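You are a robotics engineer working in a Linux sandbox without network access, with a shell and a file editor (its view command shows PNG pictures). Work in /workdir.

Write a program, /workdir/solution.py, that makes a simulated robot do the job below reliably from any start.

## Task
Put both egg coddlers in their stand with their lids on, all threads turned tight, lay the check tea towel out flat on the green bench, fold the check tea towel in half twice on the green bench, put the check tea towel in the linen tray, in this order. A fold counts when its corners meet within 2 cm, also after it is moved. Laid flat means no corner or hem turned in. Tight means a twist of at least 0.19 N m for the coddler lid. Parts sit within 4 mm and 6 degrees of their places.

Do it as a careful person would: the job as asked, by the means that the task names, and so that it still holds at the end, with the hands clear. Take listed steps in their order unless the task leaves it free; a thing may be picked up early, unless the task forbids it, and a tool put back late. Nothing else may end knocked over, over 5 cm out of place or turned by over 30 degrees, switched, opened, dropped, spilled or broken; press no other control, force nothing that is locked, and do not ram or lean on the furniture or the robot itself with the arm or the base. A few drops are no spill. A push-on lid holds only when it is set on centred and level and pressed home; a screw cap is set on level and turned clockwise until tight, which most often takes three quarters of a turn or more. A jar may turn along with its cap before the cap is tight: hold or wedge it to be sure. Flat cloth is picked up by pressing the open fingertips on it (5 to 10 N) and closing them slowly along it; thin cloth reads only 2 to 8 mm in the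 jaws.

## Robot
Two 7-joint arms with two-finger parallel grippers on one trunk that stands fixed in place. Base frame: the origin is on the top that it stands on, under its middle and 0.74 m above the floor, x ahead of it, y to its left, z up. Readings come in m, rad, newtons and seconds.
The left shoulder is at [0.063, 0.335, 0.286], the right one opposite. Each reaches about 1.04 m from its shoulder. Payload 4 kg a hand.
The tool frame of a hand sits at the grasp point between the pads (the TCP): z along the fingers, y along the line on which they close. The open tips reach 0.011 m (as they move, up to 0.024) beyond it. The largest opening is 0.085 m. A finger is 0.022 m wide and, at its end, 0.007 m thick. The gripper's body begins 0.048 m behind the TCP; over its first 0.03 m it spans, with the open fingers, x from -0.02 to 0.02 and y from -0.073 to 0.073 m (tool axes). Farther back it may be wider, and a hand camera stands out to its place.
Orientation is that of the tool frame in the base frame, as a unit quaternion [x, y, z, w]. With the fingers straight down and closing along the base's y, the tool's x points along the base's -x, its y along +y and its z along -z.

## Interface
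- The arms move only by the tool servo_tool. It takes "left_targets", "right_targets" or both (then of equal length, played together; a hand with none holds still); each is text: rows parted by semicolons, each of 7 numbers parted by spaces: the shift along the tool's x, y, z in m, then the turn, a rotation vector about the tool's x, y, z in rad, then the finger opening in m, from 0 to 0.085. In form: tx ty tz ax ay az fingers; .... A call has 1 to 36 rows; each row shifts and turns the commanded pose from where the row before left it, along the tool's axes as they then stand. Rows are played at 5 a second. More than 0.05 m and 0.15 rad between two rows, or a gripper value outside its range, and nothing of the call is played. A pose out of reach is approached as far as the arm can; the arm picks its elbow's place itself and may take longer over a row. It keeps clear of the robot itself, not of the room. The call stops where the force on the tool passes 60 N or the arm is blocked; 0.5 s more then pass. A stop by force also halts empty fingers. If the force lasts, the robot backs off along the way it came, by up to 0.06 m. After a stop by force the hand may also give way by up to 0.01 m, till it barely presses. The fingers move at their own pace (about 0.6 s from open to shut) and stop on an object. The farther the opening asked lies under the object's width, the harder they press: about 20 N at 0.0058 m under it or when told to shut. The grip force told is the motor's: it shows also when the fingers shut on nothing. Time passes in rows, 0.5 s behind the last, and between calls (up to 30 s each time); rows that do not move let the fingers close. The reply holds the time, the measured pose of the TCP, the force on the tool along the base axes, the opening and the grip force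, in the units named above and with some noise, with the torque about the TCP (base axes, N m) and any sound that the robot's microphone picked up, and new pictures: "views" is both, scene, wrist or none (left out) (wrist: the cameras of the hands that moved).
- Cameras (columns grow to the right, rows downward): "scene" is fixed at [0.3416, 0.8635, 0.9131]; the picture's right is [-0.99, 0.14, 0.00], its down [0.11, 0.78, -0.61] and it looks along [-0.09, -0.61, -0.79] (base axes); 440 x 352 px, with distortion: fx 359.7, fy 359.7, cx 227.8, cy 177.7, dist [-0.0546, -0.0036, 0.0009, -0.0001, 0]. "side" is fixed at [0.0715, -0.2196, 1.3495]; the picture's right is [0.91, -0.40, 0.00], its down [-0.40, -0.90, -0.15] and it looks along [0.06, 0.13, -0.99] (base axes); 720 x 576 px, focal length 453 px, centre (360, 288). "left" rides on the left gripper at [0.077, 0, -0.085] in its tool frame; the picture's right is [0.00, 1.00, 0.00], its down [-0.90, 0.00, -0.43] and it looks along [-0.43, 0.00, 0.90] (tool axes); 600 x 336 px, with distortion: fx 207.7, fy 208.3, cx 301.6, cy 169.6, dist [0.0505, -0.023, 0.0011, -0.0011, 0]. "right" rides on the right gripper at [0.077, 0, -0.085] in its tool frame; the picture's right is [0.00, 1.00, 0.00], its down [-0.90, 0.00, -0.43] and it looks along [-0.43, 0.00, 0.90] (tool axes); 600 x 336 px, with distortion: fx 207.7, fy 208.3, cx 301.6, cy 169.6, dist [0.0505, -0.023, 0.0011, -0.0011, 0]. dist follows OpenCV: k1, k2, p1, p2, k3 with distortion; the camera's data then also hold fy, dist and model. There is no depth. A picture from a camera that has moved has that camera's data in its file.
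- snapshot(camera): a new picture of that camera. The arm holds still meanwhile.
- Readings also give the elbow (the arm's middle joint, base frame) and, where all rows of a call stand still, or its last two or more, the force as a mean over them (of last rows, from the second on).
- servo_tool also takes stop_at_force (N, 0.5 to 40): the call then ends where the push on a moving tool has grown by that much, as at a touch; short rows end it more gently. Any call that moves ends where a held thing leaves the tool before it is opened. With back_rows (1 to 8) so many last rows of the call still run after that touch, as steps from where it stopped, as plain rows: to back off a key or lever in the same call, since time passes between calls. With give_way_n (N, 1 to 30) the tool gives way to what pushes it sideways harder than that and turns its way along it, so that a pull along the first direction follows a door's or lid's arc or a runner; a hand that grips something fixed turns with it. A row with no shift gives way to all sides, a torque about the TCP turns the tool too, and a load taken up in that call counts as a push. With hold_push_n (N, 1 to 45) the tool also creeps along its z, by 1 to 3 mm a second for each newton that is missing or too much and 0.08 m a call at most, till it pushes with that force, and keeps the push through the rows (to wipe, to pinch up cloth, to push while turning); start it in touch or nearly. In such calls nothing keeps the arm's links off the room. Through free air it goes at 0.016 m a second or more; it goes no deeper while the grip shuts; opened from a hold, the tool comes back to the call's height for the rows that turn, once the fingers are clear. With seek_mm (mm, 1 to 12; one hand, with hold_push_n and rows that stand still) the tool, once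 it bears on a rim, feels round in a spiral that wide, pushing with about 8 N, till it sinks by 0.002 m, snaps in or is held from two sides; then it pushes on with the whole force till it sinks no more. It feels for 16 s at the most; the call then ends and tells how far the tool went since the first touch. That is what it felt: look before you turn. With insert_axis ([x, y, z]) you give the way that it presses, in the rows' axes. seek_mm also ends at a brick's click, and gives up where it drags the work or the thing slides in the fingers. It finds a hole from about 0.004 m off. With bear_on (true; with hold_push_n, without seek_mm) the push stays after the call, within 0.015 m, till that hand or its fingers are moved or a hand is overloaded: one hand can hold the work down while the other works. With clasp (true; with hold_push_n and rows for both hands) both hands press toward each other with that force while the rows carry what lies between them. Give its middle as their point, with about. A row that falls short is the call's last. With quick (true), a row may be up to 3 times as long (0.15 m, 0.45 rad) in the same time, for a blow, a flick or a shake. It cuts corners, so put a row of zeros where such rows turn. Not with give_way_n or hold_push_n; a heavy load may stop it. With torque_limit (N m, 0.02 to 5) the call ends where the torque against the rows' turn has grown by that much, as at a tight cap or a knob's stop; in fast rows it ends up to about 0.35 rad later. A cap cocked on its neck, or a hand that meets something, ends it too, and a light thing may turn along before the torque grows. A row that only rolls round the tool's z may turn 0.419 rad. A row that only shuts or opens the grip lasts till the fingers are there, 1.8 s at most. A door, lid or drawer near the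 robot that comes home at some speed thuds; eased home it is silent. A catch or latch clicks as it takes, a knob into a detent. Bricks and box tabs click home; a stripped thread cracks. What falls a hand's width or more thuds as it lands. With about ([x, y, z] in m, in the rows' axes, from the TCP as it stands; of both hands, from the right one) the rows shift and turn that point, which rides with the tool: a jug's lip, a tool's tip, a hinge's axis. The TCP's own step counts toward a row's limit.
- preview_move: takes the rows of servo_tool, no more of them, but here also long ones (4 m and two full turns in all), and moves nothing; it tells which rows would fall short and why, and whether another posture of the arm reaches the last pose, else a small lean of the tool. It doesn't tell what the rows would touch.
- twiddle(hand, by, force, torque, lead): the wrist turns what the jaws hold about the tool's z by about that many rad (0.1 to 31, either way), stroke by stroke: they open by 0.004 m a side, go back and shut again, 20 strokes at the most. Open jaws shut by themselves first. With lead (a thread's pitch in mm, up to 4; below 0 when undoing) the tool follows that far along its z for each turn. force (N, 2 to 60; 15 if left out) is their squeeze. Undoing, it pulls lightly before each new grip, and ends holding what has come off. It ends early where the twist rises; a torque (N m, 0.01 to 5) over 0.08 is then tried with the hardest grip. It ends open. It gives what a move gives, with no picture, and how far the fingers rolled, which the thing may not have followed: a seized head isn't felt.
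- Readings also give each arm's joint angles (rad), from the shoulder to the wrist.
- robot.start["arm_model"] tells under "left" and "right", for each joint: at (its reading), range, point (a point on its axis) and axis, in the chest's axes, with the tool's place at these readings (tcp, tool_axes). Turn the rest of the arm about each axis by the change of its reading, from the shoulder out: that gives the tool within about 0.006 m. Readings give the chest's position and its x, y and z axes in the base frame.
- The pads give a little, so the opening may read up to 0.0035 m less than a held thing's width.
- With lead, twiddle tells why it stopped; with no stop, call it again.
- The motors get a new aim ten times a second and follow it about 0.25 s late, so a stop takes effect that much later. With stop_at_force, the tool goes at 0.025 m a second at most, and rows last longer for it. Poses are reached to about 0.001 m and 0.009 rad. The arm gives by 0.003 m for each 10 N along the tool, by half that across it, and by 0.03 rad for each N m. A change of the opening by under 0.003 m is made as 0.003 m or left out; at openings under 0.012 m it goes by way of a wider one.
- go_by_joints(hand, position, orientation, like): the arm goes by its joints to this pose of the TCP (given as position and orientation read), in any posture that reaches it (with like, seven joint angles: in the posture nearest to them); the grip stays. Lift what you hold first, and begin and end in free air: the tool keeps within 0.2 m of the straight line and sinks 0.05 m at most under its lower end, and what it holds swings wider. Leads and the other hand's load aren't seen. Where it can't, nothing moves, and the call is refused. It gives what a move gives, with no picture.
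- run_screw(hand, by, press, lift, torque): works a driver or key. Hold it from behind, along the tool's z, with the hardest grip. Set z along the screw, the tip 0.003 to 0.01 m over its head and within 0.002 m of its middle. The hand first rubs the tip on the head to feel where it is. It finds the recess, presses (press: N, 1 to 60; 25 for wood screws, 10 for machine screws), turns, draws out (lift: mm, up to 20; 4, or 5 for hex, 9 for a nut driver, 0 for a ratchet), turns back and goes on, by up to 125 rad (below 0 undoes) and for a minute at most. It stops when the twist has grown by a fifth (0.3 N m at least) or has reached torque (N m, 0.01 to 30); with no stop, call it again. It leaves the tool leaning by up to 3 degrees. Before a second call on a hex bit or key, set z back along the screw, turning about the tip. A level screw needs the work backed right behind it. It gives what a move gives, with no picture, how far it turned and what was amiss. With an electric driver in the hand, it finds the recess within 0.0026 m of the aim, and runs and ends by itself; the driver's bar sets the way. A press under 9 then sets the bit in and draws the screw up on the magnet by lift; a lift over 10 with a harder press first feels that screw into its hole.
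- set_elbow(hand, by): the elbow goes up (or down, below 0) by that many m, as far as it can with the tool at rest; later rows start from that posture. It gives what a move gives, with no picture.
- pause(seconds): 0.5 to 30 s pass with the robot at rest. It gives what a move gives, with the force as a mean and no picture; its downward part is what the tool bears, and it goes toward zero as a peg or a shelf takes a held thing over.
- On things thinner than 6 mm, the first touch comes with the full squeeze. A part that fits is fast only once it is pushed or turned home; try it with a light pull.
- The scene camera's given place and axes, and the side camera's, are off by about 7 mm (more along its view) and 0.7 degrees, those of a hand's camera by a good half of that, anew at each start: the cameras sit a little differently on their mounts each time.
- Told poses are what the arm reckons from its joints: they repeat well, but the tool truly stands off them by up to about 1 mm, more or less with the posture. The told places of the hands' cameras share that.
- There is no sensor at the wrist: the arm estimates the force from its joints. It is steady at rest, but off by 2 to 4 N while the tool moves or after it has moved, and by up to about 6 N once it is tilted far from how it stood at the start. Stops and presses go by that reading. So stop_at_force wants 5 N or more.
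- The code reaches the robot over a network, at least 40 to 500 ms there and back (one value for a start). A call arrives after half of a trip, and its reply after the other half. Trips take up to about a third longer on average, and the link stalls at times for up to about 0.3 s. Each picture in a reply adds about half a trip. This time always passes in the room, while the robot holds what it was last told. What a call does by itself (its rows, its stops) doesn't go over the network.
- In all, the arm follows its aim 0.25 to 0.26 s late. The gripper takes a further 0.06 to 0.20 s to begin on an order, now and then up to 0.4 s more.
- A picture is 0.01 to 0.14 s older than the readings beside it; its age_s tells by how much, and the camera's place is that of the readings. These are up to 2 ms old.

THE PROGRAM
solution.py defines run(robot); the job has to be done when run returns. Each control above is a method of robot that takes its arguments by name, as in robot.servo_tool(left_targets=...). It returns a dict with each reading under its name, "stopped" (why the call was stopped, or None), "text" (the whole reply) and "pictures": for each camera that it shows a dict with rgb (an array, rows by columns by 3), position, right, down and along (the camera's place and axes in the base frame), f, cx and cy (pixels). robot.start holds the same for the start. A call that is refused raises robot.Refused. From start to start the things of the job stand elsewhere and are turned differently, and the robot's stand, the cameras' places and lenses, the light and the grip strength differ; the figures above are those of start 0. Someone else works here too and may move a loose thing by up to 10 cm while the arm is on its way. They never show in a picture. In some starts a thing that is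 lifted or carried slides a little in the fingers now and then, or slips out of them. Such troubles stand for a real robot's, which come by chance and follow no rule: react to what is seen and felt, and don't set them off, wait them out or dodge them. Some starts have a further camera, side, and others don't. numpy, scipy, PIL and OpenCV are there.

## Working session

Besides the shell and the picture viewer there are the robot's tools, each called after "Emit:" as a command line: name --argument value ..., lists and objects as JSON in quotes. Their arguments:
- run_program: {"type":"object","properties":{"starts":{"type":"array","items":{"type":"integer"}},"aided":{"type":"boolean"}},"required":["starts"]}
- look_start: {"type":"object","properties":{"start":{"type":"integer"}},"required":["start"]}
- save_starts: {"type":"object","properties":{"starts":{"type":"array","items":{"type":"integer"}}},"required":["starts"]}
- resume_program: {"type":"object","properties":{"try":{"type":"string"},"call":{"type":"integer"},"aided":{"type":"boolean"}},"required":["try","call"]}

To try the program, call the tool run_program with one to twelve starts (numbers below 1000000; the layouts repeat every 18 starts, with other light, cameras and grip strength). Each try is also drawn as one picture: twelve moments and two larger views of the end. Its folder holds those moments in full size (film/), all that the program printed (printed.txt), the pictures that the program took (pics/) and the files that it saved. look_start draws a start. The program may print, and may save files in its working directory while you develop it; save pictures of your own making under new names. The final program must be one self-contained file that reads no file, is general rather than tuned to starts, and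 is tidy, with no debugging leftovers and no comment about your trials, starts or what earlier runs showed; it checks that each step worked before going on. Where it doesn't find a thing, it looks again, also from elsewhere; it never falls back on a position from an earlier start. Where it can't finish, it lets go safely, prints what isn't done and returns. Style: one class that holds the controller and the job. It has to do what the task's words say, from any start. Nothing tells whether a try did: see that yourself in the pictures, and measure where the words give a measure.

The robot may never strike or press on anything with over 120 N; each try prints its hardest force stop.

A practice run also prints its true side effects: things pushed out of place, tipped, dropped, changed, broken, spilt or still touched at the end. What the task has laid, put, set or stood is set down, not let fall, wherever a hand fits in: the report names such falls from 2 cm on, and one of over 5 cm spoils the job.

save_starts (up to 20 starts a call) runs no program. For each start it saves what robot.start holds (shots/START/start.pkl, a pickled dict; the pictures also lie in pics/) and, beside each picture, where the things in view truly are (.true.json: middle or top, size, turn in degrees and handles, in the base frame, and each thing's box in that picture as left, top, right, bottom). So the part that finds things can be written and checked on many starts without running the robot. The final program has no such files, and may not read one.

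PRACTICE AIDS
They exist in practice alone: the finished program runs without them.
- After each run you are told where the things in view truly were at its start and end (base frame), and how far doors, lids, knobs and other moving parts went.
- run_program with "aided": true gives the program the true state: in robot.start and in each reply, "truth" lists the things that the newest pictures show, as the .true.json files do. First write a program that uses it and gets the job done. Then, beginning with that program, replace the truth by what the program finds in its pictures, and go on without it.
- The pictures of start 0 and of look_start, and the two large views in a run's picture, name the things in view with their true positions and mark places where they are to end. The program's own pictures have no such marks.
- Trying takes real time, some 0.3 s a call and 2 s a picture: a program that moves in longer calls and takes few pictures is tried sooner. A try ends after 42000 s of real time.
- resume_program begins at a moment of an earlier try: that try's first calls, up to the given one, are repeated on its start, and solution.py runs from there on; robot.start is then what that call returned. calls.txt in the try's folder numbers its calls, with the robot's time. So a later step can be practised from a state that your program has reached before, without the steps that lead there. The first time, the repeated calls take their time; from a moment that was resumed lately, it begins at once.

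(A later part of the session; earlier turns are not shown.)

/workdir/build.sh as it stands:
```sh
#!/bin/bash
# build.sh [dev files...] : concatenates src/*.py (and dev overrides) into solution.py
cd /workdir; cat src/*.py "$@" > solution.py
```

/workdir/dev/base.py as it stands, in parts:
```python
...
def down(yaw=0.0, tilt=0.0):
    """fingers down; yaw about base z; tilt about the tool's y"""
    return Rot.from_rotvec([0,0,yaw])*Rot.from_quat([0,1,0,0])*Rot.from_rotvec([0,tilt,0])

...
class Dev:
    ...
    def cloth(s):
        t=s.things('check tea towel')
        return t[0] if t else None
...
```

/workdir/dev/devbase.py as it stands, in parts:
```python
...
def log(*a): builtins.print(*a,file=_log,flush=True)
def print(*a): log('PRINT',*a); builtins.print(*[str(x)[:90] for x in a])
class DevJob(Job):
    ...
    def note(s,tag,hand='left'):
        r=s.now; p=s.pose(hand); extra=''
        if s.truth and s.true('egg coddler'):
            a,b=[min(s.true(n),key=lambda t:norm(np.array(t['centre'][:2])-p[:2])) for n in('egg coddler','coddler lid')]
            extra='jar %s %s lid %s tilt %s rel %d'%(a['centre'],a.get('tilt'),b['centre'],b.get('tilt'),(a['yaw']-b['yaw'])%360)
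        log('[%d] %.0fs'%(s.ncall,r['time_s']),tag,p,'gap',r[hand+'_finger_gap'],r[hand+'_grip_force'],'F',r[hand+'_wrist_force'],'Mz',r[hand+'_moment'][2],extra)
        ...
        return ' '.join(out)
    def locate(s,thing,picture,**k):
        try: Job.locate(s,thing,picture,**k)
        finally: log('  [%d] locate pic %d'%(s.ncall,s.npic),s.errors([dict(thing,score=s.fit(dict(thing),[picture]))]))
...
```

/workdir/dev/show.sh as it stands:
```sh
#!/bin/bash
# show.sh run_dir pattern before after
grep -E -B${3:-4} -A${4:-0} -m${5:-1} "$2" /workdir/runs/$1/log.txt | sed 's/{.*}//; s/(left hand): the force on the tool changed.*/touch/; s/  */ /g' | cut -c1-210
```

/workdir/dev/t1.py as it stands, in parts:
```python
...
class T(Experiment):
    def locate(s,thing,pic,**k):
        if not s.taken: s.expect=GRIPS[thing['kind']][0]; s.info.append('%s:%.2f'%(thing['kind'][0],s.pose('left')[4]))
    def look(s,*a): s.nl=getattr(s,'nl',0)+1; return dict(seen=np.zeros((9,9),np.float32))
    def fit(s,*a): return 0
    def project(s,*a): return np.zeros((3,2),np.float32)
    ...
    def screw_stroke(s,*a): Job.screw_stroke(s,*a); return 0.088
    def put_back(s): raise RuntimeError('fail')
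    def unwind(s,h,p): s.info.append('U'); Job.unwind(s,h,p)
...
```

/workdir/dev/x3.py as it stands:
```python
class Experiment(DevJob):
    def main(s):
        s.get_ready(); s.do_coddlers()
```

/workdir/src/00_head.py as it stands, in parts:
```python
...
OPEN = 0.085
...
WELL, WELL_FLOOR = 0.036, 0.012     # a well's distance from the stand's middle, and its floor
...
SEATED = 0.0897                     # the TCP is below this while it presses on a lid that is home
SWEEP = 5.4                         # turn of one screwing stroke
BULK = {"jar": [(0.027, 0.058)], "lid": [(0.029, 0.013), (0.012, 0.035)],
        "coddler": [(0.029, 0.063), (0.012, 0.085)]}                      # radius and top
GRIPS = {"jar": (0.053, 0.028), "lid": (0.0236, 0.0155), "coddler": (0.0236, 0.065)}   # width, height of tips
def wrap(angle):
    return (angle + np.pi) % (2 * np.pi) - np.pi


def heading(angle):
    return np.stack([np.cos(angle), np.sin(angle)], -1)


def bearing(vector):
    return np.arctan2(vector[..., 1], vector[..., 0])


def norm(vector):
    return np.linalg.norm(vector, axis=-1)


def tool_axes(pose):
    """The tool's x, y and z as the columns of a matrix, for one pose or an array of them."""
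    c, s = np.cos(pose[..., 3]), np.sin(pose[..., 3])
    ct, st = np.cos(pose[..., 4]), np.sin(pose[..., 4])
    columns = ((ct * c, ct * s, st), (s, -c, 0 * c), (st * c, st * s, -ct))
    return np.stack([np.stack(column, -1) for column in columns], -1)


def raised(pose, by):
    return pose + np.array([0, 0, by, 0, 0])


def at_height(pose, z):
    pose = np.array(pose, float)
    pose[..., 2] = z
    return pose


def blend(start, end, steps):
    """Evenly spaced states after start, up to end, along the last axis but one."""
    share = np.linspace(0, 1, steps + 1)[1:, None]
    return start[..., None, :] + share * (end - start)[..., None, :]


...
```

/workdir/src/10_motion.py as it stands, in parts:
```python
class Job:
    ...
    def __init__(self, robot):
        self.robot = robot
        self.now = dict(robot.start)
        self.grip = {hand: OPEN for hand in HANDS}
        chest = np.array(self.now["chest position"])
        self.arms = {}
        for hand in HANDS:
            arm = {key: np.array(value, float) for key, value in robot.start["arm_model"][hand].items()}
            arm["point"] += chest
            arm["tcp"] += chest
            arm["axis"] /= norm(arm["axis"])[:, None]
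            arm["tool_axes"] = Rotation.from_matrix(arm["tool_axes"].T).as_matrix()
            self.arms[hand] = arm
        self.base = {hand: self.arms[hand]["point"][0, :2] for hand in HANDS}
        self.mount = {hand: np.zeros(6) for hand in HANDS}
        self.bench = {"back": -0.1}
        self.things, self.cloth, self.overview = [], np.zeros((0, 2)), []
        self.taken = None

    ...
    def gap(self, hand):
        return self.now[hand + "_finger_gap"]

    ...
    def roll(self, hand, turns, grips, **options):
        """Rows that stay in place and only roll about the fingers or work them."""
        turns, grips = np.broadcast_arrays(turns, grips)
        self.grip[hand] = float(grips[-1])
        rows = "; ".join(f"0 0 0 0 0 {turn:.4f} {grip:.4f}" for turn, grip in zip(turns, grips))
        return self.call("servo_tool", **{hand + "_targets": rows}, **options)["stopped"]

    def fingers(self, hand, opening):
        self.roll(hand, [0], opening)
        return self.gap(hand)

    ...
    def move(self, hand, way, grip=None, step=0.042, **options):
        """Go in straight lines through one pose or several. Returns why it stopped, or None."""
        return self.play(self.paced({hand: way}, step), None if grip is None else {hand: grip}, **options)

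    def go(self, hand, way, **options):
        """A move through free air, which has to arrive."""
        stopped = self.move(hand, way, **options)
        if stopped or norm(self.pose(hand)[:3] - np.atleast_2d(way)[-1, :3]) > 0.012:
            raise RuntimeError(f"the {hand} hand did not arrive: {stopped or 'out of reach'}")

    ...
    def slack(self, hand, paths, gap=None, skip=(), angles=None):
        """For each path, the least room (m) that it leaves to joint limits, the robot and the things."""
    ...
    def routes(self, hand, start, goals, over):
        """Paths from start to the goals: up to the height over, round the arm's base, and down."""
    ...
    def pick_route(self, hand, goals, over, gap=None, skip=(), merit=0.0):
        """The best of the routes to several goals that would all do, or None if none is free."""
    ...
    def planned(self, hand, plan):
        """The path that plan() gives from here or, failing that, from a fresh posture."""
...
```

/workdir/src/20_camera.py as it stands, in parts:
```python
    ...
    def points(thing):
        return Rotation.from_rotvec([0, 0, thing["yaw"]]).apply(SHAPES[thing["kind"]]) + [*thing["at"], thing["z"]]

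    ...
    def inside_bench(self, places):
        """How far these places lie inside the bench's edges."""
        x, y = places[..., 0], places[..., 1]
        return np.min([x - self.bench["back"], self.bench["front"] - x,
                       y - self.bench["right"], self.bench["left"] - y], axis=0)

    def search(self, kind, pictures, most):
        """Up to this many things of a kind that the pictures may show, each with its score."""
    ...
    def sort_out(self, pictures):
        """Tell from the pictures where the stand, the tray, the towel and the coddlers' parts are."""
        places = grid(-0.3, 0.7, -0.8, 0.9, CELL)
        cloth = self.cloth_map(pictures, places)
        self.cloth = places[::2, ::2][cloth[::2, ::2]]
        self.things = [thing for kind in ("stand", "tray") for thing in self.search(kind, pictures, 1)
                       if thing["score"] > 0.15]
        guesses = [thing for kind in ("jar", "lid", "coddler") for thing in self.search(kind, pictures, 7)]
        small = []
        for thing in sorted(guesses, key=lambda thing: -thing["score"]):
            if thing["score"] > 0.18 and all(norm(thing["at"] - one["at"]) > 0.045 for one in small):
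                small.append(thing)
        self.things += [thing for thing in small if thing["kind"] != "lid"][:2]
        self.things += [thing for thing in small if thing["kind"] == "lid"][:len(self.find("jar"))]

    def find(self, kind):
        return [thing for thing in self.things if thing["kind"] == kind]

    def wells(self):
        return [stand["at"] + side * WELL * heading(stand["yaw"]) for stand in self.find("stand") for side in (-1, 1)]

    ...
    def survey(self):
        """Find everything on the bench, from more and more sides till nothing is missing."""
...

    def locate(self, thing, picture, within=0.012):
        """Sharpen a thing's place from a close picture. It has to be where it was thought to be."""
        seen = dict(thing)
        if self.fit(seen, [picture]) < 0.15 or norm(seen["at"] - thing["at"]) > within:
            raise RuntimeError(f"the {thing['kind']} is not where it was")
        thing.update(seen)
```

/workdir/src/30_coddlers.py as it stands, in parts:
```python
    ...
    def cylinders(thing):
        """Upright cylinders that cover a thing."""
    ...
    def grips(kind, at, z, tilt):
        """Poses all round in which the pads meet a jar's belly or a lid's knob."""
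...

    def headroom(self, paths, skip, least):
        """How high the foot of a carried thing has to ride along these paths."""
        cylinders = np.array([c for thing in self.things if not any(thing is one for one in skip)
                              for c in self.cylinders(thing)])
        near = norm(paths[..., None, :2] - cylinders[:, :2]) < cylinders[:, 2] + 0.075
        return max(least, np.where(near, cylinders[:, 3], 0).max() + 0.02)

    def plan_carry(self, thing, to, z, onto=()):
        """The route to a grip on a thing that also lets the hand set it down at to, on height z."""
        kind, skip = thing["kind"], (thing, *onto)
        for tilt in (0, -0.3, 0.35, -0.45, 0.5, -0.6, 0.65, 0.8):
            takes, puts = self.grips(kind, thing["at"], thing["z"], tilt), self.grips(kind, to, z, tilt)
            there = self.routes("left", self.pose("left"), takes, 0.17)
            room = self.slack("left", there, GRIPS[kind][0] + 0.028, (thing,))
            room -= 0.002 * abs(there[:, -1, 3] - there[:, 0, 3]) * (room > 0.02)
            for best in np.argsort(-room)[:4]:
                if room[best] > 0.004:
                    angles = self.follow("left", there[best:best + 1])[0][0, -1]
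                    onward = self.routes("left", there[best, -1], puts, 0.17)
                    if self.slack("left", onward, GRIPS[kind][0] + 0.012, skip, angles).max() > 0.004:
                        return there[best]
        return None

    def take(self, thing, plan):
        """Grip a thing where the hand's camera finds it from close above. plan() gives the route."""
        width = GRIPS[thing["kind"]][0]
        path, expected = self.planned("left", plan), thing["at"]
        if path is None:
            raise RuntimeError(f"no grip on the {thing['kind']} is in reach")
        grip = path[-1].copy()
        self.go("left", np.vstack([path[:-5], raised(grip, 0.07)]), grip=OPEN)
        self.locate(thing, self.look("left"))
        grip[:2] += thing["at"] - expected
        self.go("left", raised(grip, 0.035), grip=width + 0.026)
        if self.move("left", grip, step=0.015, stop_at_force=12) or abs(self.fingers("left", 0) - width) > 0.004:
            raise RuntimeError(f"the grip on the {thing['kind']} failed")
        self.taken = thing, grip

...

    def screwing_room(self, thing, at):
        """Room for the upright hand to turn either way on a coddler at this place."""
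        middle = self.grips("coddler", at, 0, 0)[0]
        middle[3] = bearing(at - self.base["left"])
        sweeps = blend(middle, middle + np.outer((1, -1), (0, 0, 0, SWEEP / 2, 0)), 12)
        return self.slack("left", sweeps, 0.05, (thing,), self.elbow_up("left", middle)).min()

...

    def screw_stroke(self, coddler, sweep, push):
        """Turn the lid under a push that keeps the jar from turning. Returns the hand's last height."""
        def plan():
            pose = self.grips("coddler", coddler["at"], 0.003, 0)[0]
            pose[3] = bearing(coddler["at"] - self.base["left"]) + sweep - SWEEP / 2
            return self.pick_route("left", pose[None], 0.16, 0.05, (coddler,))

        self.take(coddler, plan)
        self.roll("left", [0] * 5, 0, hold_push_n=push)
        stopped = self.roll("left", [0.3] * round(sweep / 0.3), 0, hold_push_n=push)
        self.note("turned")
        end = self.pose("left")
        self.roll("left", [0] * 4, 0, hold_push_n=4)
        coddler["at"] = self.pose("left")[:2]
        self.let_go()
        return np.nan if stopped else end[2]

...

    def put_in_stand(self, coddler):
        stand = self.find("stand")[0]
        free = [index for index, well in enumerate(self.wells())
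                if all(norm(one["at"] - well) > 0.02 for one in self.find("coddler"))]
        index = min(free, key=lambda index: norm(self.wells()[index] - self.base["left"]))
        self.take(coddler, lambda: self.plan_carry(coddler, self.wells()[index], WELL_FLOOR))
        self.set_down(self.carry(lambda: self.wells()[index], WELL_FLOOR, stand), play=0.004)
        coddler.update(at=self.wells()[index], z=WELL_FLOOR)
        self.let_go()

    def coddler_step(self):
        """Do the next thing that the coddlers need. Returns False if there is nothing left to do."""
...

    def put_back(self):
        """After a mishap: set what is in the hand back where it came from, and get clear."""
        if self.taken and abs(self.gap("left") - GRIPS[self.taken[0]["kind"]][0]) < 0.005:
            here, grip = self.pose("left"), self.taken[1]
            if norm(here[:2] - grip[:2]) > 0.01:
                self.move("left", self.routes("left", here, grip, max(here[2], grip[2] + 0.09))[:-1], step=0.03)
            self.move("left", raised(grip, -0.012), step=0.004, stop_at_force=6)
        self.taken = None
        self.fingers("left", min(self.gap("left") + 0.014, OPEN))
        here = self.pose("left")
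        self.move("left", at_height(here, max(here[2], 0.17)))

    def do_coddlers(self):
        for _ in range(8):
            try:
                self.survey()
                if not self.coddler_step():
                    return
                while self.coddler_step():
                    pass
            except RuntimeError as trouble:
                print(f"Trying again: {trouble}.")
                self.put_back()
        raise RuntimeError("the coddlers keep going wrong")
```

View /workdir/view/a.png

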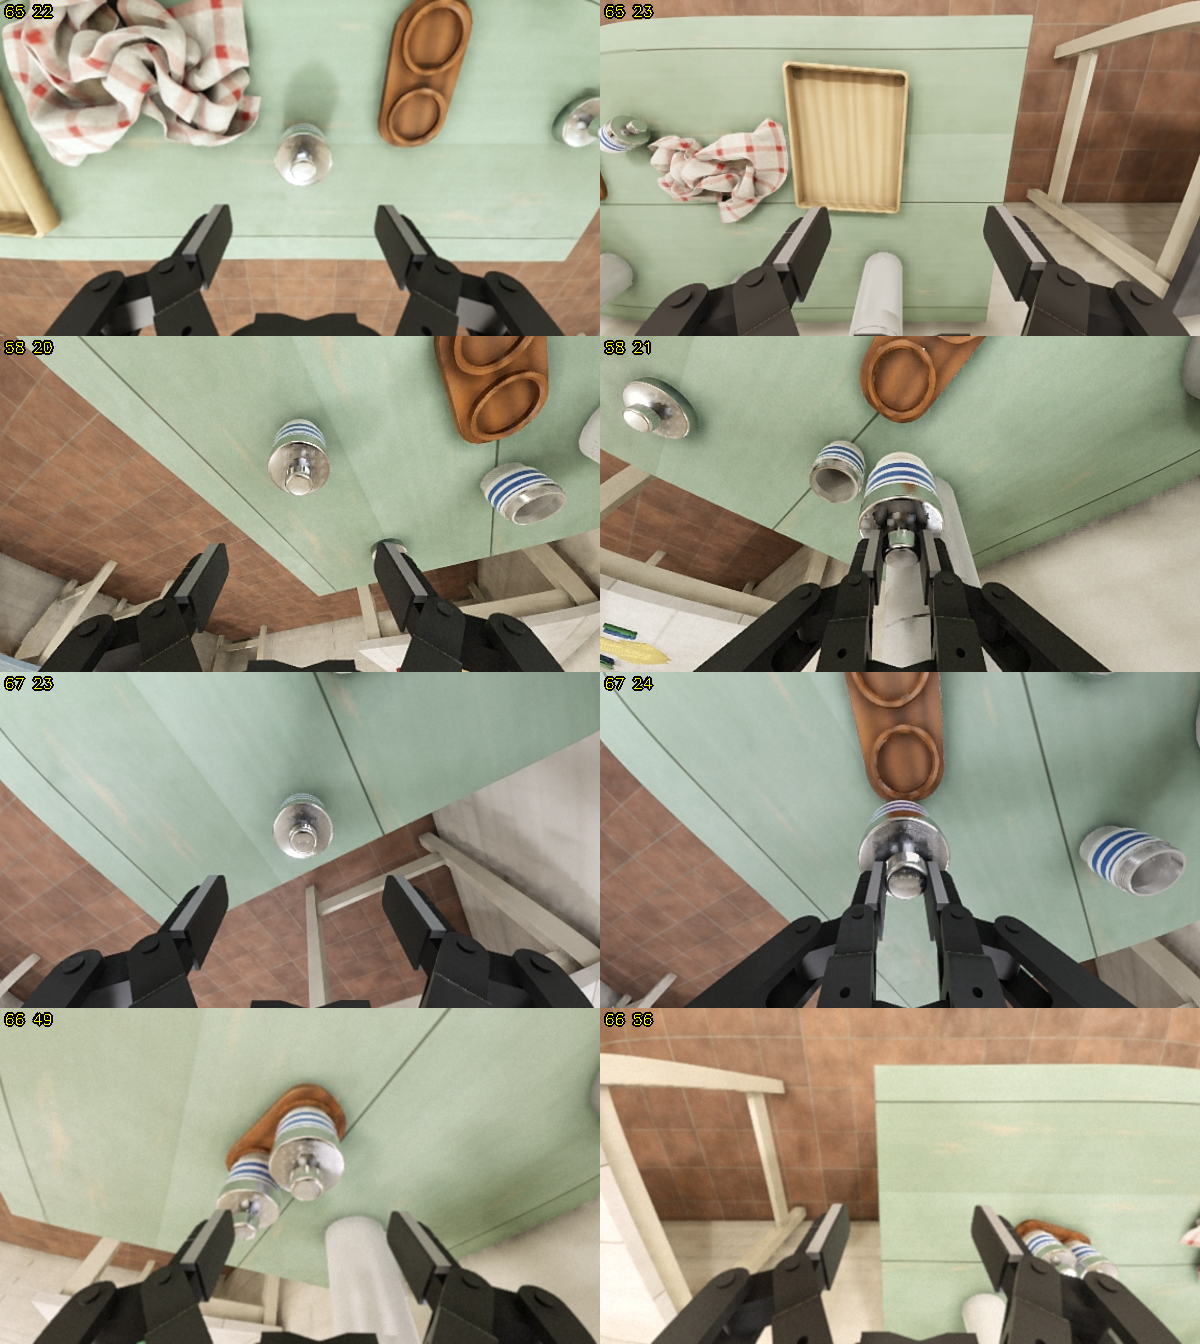

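```bash
cd /workdir
python3 - <<'EOF'
p='src/30_coddlers.py'; s=open(p).read()
old=s[s.index("    def headroom(self"):s.index("    def plan_carry")]
s=s.replace(old,'')
old=s[s.index("    def take(self"):s.index("    def screwing_room")]
new='''    def take(self, thing, plan, centred=False):
        """Grip a thing after a look at it from close above. plan() gives the route to the grip."""
        width = GRIPS[thing["kind"]][0]
        path, expected = self.planned("left", plan), thing["at"]
        if path is None:
            raise RuntimeError(f"no grip on the {thing['kind']} is in reach")
        grip = path[-1].copy()
        self.go("left", np.vstack([path[:-5], raised(grip, 0.07)]), grip=OPEN)
        self.locate(dict(thing) if centred else thing, self.look("left"))
        grip[:2] += thing["at"] - expected
        self.go("left", raised(grip, 0.035), grip=width + 0.026)
        if self.move("left", grip, step=0.015, stop_at_force=14):
            raise RuntimeError(f"the hand met something beside the {thing['kind']}")
        self.shut_on(thing)
        self.taken = thing, grip

    def holds(self, thing):
        return abs(self.gap("left") - GRIPS[thing["kind"]][0]) < 0.004

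    def shut_on(self, thing):
        for _ in range(3):
            self.fingers("left", 0)
            if self.holds(thing):
                return
            self.note("gap off")
        raise RuntimeError(f"the grip on the {thing['kind']} failed")

    def bear(self, way, **options):
        """Move with a thing in the hand, which has to stay there."""
        stopped = self.move("left", way, **options)
        if not self.holds(self.taken[0]):
            raise RuntimeError(f"the {self.taken[0]['kind']} slipped out of the fingers")
        return stopped

    def low_route(self, puts, onto, short, extra):
        """A path to one of these poses on which the held thing keeps just clear of what is under it."""
        thing, here = self.taken[0], self.pose("left")
        stops = puts - short * np.c_[heading(puts[:, 3]), np.zeros((len(puts), 3))]
        arcs = self.routes("left", here, stops, 0)[:, 2:-5]
        bulge = np.sin(np.linspace(0, np.pi, arcs.shape[1]))[:, None] * (arcs[..., :2] - self.base["left"])
        arcs = np.vstack([arcs + size * np.pad(bulge, ((0, 0), (0, 0), (0, 3))) for size in (0, -0.2, 0.2, 0.4)])
        ends = np.tile(puts, (4, 1))
        ends[:, 3] = arcs[:, -1, 3]
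        paths = np.concatenate([arcs, blend(arcs[:, -1], ends, 3)], 1)
        ground = np.array([c for one in self.things if one is not thing for c in self.cylinders(one)]
                          + [(*place, 0.01, 0.06) for place in self.cloth[::5]])
        apart = norm(paths[..., None, :2] - ground[:, :2]) - ground[:, 2] - 0.045
        foot = (ground[:, 3] + 0.013 - 0.7 * np.maximum(apart, 0)).max(-1).clip(0.008) + extra
        paths[..., 2] = foot + self.grips(thing["kind"], (0, 0), 0, here[4])[0, 2]
        paths = np.concatenate([paths, blend(paths[:, -1], ends, 3)], 1)
        room = self.slack("left", paths, GRIPS[thing["kind"]][0] + 0.014, (thing, onto))
        room = np.minimum(room, self.inside_bench(paths).min(1))
        effort = foot.mean(1) + 0.002 * abs(paths[:, -1, 3] - paths[:, 0, 3])
        best = np.argmax(np.where(room > 0, np.minimum(room, 0.02) - effort, -1))
        return paths[best] if room[best] > 0 else None

    def carry(self, place, z, onto=None):
        """Bring the held thing above place(), on top of onto. Returns the pose that sets it down."""
        thing, expected = self.taken[0], place()
        puts = self.grips(thing["kind"], expected, z, self.pose("left")[4])
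        options = ((short, extra) for extra in (0, 0.03, 0.07) for short in ((0.06, 0) if onto else (0,)))
        path = next((path for path in (self.low_route(puts, onto, *option) for option in options)
                     if path is not None), None)
        if path is None:
            raise RuntimeError(f"there is no way to carry the {thing['kind']}")
        self.bear(path[:-6], step=0.02)
        shift = np.zeros(5)
        if onto:
            here = self.pose("left")
            level = self.grips(thing["kind"], (0, 0), 0, here[4])[0, 2]
            self.locate(onto, self.look("left"), dict(thing, at=here[:2], z=here[2] - level))
            shift[:2] = place() - expected
        self.bear(path[-6:-3] + shift, step=0.02)
        return path[-1] + shift

    def set_down(self, pose):
        """Lower the held thing till it stands at this pose. Where it meets a rim, feel round for the way in."""
        along, across = heading(pose[3]), heading(pose[3] + np.pi / 2)
        for ahead, aside in FEEL:
            there = pose + np.r_[ahead * along + aside * across, 0, 0, 0]
            self.bear([at_height(self.pose("left"), pose[2] + 0.018), raised(there, 0.018)], step=0.02)
            self.bear(raised(there, -0.012), step=0.004, stop_at_force=6)
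            if self.pose("left")[2] - pose[2] > 0.003:
                self.note("rim %.4f" % (self.pose("left")[2] - pose[2]))
                self.roll("left", [0] * 5, 0, hold_push_n=9)
            high = self.pose("left")[2] - pose[2]
            self.note("set down %.4f" % high)
            if high < -0.009:
                break
            if high < 0.003:
                return
        raise RuntimeError(f"the {self.taken[0]['kind']} does not go into its place")

    def let_go(self):
        self.fingers("left", min(self.gap("left") + 0.014, OPEN))
        self.taken = None
        self.move("left", raised(self.pose("left"), 0.06))

'''
s=s.replace(old,new)
old=s[s.index("    def screw_stroke(self"):s.index("    def put_in_stand")]
new='''    def regrip(self, coddler, turns):
        """Let go of the knob and grip it again after each of these turns. Crossed grips centre it."""
        grip = self.grips("coddler", self.pose("left")[:2], 0.004, 0)[0]
        for turn in turns:
            grip[3] = self.pose("left")[3]
            self.fingers("left", 0.05)
            self.move("left", grip)
            steps = int(abs(turn) / 0.38) + 1
            self.roll("left", [-turn / steps] * steps, 0.05)
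            self.shut_on(coddler)
        coddler["at"] = self.pose("left")[:2]

    def screw_stroke(self, sweep, push):
        """Turn the lid under a push that keeps the jar from turning. Returns the hand's last height."""
        self.roll("left", [0] * 5, 0, hold_push_n=push)
        stopped = self.roll("left", [0.3] * round(sweep / 0.3), 0, hold_push_n=push)
        self.note("turned")
        height = self.pose("left")[2]
        self.roll("left", [0] * 4, 0, hold_push_n=4)
        return np.nan if stopped else height

    def screw_lid(self, coddler):
        """Turn the lid till it is down on its seat and a further stroke takes it no deeper."""
        def plan():
            pose = self.grips("coddler", coddler["at"], 0.006, 0)[0]
            pose[3] = outward + SWEEP / 2 - np.pi / 2
            return self.pick_route("left", pose[None], 0.16, 0.05, (coddler,))

        outward = bearing(coddler["at"] - self.base["left"])
        self.take(coddler, plan, centred=True)
        self.taken = None
        self.regrip(coddler, [np.pi / 2])
        self.screw_stroke(SWEEP, 20)
        heights = [1.0]
        for sweep in [SWEEP] + [SWEEP / 2] * 6:
            back = sweep - SWEEP / 2 - wrap(self.pose("left")[3] - outward)
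            self.regrip(coddler, [back - np.pi / 2, np.pi / 2])
            heights.append(self.screw_stroke(sweep, 43))
            if heights[-1] < SEATED and np.nanmin(heights[:-1]) - heights[-1] < 0.0004:
                self.regrip(coddler, [np.pi / 2, np.pi / 2])
                self.note("centred")
                self.let_go()
                return
        raise RuntimeError("a lid does not go tight")

'''
s=s.replace(old,new)
s=s.replace("self.wells()[index], WELL_FLOOR))\n        self.set_down(self.carry(lambda: self.wells()[index], WELL_FLOOR, stand), play=0.004)","self.wells()[index], WELL_FLOOR), centred=True)\n        self.set_down(self.carry(lambda: self.wells()[index], WELL_FLOOR, stand))")
s=s.replace('''        coddler.update(at=self.wells()[index], z=WELL_FLOOR)
''','''        coddler.update(at=self.wells()[index], z=WELL_FLOOR)
        self.settled = [stand] + [one for one in self.find("coddler") if one["z"] > 0]
''')
old=s[s.index("    def put_back(self"):]
new='''    def put_back(self):
        """After a mishap: set what is in the hand back where it came from, and get clear."""
        if self.taken and self.holds(self.taken[0]):
            here, grip = self.pose("left"), self.taken[1]
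            if norm(here[:2] - grip[:2]) > 0.01:
                path = self.low_route(grip[None], None, 0, 0)
                self.move("left", self.routes("left", here, grip, 0.2)[:-1] if path is None else path[:-1], step=0.02)
            self.move("left", raised(grip, -0.012), step=0.004, stop_at_force=6)
        self.taken = None
        self.fingers("left", min(self.gap("left") + 0.014, OPEN))
        here = self.pose("left")
        self.move("left", at_height(here, max(here[2], 0.17)))

    def do_coddlers(self):
        for _ in range(10):
            try:
                self.survey()
                while self.coddler_step():
                    pass
                return
            except RuntimeError as trouble:
                print(f"Trying again: {trouble}.")
                self.put_back()
        raise RuntimeError("the coddlers keep going wrong")

'''
s=s.replace(old,new); open(p,'w').write(s)

p='src/00_head.py'; s=open(p).read()
s=s.replace("SWEEP = 5.4 ","FEEL = 0.001 * np.array([(0, 0), (3, 0), (-3, 0), (0, 3), (0, -3), (6, 0), (-6, 0), (9, 0), (-9, 0)])\nSWEEP = 5.4 ")
open(p,'w').write(s)
p='src/10_motion.py'; s=open(p).read()
s=s.replace("self.things, self.cloth, self.overview = [], np.zeros((0, 2)), []","self.things, self.settled, self.cloth, self.overview = [], [], np.zeros((0, 2)), []")
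open(p,'w').write(s)
p='src/20_camera.py'; s=open(p).read()
old=s[s.index("    def locate(self"):]
new='''    def locate(self, thing, picture, held=None):
        """Sharpen a thing's place from a close picture. It has to be where it was thought to be."""
        hidden = np.zeros(picture["seen"].shape, np.uint8)
        for other in self.things + [held]:
            if other and other["kind"] in BULK and norm(other["at"] - thing["at"]) > 0.02:
                hull = cv2.convexHull(self.project(picture, self.points(other)))
                if hull.min() > -99 and not (self.taken and other is self.taken[0]):
                    cv2.fillConvexPoly(hidden, np.int32(hull), 1)
        picture["seen"] *= 1 - cv2.dilate(hidden, np.ones((9, 9)))
        seen = dict(thing)
        if self.fit(seen, [picture]) < 0.15 or norm(seen["at"] - thing["at"]) > 0.012:
            self.settled = [] if thing["kind"] == "stand" else self.settled
            raise RuntimeError(f"the {thing['kind']} is not where it was")
        thing.update(seen)

'''
s=s.replace(old,new)
s=s.replace('''        self.things = [thing for kind in ("stand", "tray") for thing in self.search(kind, pictures, 1)
                       if thing["score"] > 0.15]
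''','''        self.things = self.settled + [thing for kind in ("tray", "stand")[:1 if self.settled else 2]
                                      for thing in self.search(kind, pictures, 1) if thing["score"] > 0.15]
''')
s=s.replace('''            if thing["score"] > 0.18 and all(norm(thing["at"] - one["at"]) > 0.045 for one in small):
''','''            if thing["score"] > 0.18 and all(norm(thing["at"] - one["at"]) > 0.045 for one in small + self.settled):
''')
s=s.replace('''if thing["kind"] != "lid"][:2]''','''if thing["kind"] != "lid"][:2 - len(self.find("coddler"))]''')
open(p,'w').write(s)
EOF
sed -i 's/def locate(s,thing,picture,\*\*k):/def locate(s,thing,picture,*a):/; s/Job.locate(s,thing,picture,\*\*k)/Job.locate(s,thing,picture,*a)/' dev/devbase.py
sed -i 's/def locate(s,thing,pic,\*\*k)/def locate(s,thing,pic,*a)/; s/^    def put_back(s): raise/    def set_down(s,p): s.move("left",p)\n    def low_route(s,*a):\n        r=Job.low_route(s,*a)\n        if r is not None: s.info.append("[%.0f %d %.2f]"%(1000*a[2],1000*a[3],r[:,2].max()))\n        return r\n    def put_back(s): raise/' dev/t1.py
./build.sh dev/devbase.py dev/x3.py;  (python3 dev/t1.py 0 1 2 3 4 5 6 7 8 > /tmp/o1 2>&1 & python3 dev/t1.py 9 10 11 12 13 14 15 16 17 > /tmp/o2 2>&1; wait; cat /tmp/o1 /tmp/o2 | sed 's/U U cal.*sv5//')
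```

```text
0 ok sim 265 cpu 4  l [60 0 0.11] c c:-0.30 [0 0 0.16] l:-0.30 [60 0 0.11] c c:-0.30 [60 0 0.20]
1 ok sim 282 cpu 3  l [60 0 0.11] c c [60 0 0.15] j:-0.30 [0 0 0.15] l:-0.30 [60 0 0.12] c c [60 0 0.19]
2 ok sim 290 cpu 3  l [60 0 0.11] c c [60 0 0.12] j:-0.30 [0 0 0.10] l:-0.45 [60 0 0.12] c c [60 0 0.19]
3 ok sim 289 cpu 4  l [60 0 0.11] c c:-0.30 [60 0 0.16] j [0 0 0.11] l [60 0 0.11] c c [60 0 0.19]
4 ok sim 287 cpu 4  l [60 0 0.11] c c:-0.30 [60 0 0.16] j:-0.45 [0 0 0.13] l [60 0 0.11] c c:-0.30 [60 0 0.19]
5 ok sim 275 cpu 3  l [60 0 0.11] c c [60 0 0.15] j:-0.30 [0 0 0.08] l [60 0 0.11] c c [60 0 0.19]
6 ok sim 292 cpu 3  j [0 0 0.09] l [60 0 0.11] c c [60 0 0.12] j:-0.30 [0 0 0.07] l [60 0 0.11] c c [60 0 0.19]
7 ok sim 284 cpu 3  l [60 0 0.11] c c [60 0 0.13] j:-0.30 [0 0 0.06] l [60 0 0.11] c c [60 0 0.19]
8 ok sim 281 cpu 4  l [60 0 0.11] c c:-0.30 [60 0 0.14] j:-0.45 [0 0 0.12] l [60 0 0.11] c c [60 0 0.19]
9 ok sim 301 cpu 4  j [0 0 0.10] l [60 0 0.11] c c [60 0 0.13] j:-0.30 [0 0 0.10] l:-0.30 [60 0 0.11] c c [60 0 0.19]
10 ok sim 276 cpu 3  l [60 0 0.11] c c [60 0 0.14] j:-0.30 [0 0 0.06] l [60 0 0.11] c c [60 0 0.19]
11 ok sim 315 cpu 4  j:-0.30 [0 0 0.12] l [60 0 0.11] c c [60 0 0.15] j:-0.30 [0 0 0.11] l [60 0 0.11] c c [60 0 0.19]
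12 ok sim 256 cpu 3  l [60 0 0.11] c c:-0.30 [60 0 0.13] l:-0.30 [60 0 0.11] c c [60 0 0.19]
13 ok sim 289 cpu 4  j:-0.30 [0 0 0.11] l [60 0 0.11] c c [60 0 0.12] j:-0.30 [0 0 0.06] l:-0.30 [60 0 0.11] c c [60 0 0.19]
14 ok sim 277 cpu 3  l [60 0 0.11] c c [60 0 0.12] j:-0.30 [0 0 0.07] l [60 0 0.11] c c [60 0 0.19]
15 ok sim 306 cpu 4  j [0 0 0.10] l [60 0 0.11] c c:-0.30 [60 0 0.13] j:-0.45 [0 0 0.11] l [60 0 0.11] c c:-0.30 [60 0 0.19]
16 ok sim 292 cpu 3  l [60 0 0.11] c c [60 0 0.12] j:-0.30 [0 0 0.06] l [60 0 0.11] c c [60 0 0.19]
17 ok sim 273 cpu 3  l [60 0 0.11] c c [60 0 0.12] j:-0.30 [0 0 0.07] l [60 0 0.11] c c [60 0 0.20]
```

```bash
cd /workdir && python3 - <<'EOF'
p='src/30_coddlers.py'; s=open(p).read()
old=s[s.index("        apart = norm(paths[..., None, :2] - ground"):s.index("        paths[..., 2] = foot")]
new='''        middles = paths[..., :2] + 0.017 * tool_axes(paths)[..., :2, 2]
        under = np.where(norm(middles[..., None, :] - ground[:, :2]) < ground[:, 2] + 0.04, ground[:, 3] + 0.013, 0.008)
        ramps = norm(middles[:, None] - middles[:, :, None])
        foot = (under.max(-1)[:, None] - np.maximum(ramps - 0.015, 0)).max(-1) + extra
'''
s=s.replace(old,new); open(p,'w').write(s)
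EOF
./build.sh dev/devbase.py dev/x3.py;  python3 dev/t1.py 0 4 11 13 15 | sed 's/U U cal.*sv5//'
```

```text
0 ok sim 268 cpu 5  l [60 0 0.11] c c:-0.45 [0 0 0.16] l:-0.30 [60 0 0.11] c c:-0.30 [60 0 0.18]
4 ok sim 273 cpu 4  l [60 0 0.11] c c:-0.30 [60 0 0.16] j:-0.45 [0 0 0.06] l [60 0 0.11] c c [60 0 0.12]
11 ok sim 299 cpu 4  j:-0.30 [0 0 0.06] l [60 0 0.11] c c [60 0 0.12] j:-0.30 [0 0 0.06] l [60 0 0.11] c c [60 0 0.12]
13 ok sim 284 cpu 3  j:-0.30 [0 0 0.06] l [60 0 0.11] c c [60 0 0.12] j:-0.30 [0 0 0.06] l:-0.30 [60 0 0.11] c c [60 0 0.12]
15 ok sim 303 cpu 4  j [0 0 0.08] l [60 0 0.11] c c:-0.30 [60 0 0.13] j:-0.45 [0 0 0.06] l [60 0 0.11] c c:-0.30 [60 0 0.13]
```

```bash
cd /workdir && cat dev/fit.py dev/layouts.py; python3 dev/fit.py | tail -18; ls view
```

```text
import sys; sys.path.insert(0,'dev')
from layouts import *
import cv2
res=0.004; X0,Y0=-0.25,-0.7
def px(p): p=np.asarray(p); return np.stack([(0.85-p[...,1])/res,(0.65-p[...,0])/res],-1)
def rect(c,a,b,yaw):
    u=np.array([np.cos(yaw),np.sin(yaw)]); v=np.array([-u[1],u[0]])
    return np.array([c[:2]+i*a/2*u+j*b/2*v for i,j in((1,1),(1,-1),(-1,-1),(-1,1))])
ims=[]
for s in range(18):
    th=layout(s); b=np.array(th['green bench'][0]['top'])
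    free=np.zeros((230,390),np.uint8)
    cv2.fillPoly(free,[np.int32(px(rect(b,0.68,1.18,0)))],255)
    t=th['dry tray'][0]; cv2.fillPoly(free,[np.int32(px(rect(np.array(t['top']),0.215,0.275,np.radians(t['yaw']))))],0)
    t=th['coddler stand'][0]; cv2.fillPoly(free,[np.int32(px(rect(np.array(t['centre']),0.072,0.144,np.radians(t['yaw']))))],0)
    for c,r in(((0.06,0.33),0.047),((0.06,-0.33),0.047),((0,0),0.055)): cv2.circle(free,tuple(np.int32(px(c))),int(r/res),0,-1)
    D=(cv2.distanceTransform(free,cv2.DIST_L2,5)-cv2.distanceTransform(255-free,cv2.DIST_L2,5))*res
    im=cv2.cvtColor(free//2,cv2.COLOR_GRAY2BGR); out=[]
    for rng,col in((range(-90,90,3),(0,0,255)),([0],(0,255,0))):
        best=(-1,)
        for deg in rng:
            k=np.zeros((141,141),np.uint8); cv2.fillPoly(k,[np.int32(np.round(px(rect(np.zeros(2),0.405,0.305,np.radians(deg)))-px(np.zeros(2))+70))],1)
            k=k-cv2.erode(k,np.ones((3,3)))|(k*(np.add.outer(np.arange(141)%8,np.arange(141)%8)==0)).astype(np.uint8)
            E=cv2.erode(D,k,borderValue=-1); E[:,:int((0.85-0.32)/res)]=-1; _,v,_,l=cv2.minMaxLoc(E)
            if v>best[0]: best=(v,deg,np.array([0.65-l[1]*res,0.85-l[0]*res]))
        out.append('%.3f %d %s'%(best[0],best[1],best[2].round(3))); cv2.polylines(im,[np.int32(px(rect(best[2],0.405,0.305,np.radians(best[1]))))],True,col)
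    for n,col in(('egg coddler',(255,100,0)),('coddler lid',(255,255,255))):
        for t in th[n]: cv2.circle(im,tuple(np.int32(px(t['centre'][:2]))),7,col,1)
    print(s,out); cv2.putText(im,str(s),(5,20),0,0.7,(0,255,255),2); ims.append(im)
cv2.imwrite('view/a.png',np.vstack([np.hstack(ims[i:i+3]) for i in range(0,18,3)]))
import json, glob, numpy as np
def layout(s):
    th={}
    for f in sorted(glob.glob(f'/workdir/shots/{s}/pics/*.true.json')):
        for t in json.load(open(f))['things']:
            t.pop('box',None); th.setdefault(t['name'],[])
            if t not in th[t['name']]: th[t['name']].append(t)
    if 'green bench' not in th: th['green bench']=[{'top':[0.235,0.0,0]}]
    return th
0 ['0.052 3 [ 0.318 -0.046]', '0.044 0 [ 0.334 -0.046]']
1 ['0.032 -6 [ 0.282 -0.058]', '0.032 0 [ 0.294 -0.054]']
2 ['0.072 -90 [0.306 0.054]', '0.032 0 [0.294 0.106]']
3 ['0.016 -3 [ 0.29 -0.05]', '0.016 0 [ 0.31  -0.046]']
4 ['0.032 -6 [ 0.282 -0.066]', '0.032 0 [ 0.294 -0.05 ]']
5 ['0.030 0 [0.346 0.322]', '0.030 0 [0.346 0.322]']
6 ['0.017 48 [ 0.218 -0.086]', '0.004 0 [ 0.374 -0.066]']
7 ['0.108 -90 [0.322 0.018]', '0.060 0 [0.318 0.086]']
8 ['0.016 -15 [0.294 0.03 ]', '0.012 0 [0.366 0.042]']
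9 ['0.048 0 [0.33  0.018]', '0.048 0 [0.33  0.018]']
10 ['0.024 -90 [0.406 0.318]', '0.009 0 [ 0.366 -0.09 ]']
11 ['0.056 0 [0.322 0.054]', '0.056 0 [0.322 0.054]']
12 ['0.032 0 [ 0.294 -0.03 ]', '0.032 0 [ 0.294 -0.03 ]']
13 ['-0.004 -15 [ 0.346 -0.05 ]', '-0.006 0 [ 0.378 -0.038]']
14 ['-0.012 78 [0.254 0.218]', '-0.017 0 [0.29  0.162]']
15 ['0.052 0 [ 0.326 -0.078]', '0.052 0 [ 0.326 -0.078]']
16 ['0.036 -90 [0.294 0.322]', '0.008 0 [0.27  0.126]']
17 ['0.004 -6 [0.31  0.322]', '-0.008 0 [0.33  0.322]']
a.png
b.png
scenes0.png
scenes1.png
sides0.png
sides1.png
```

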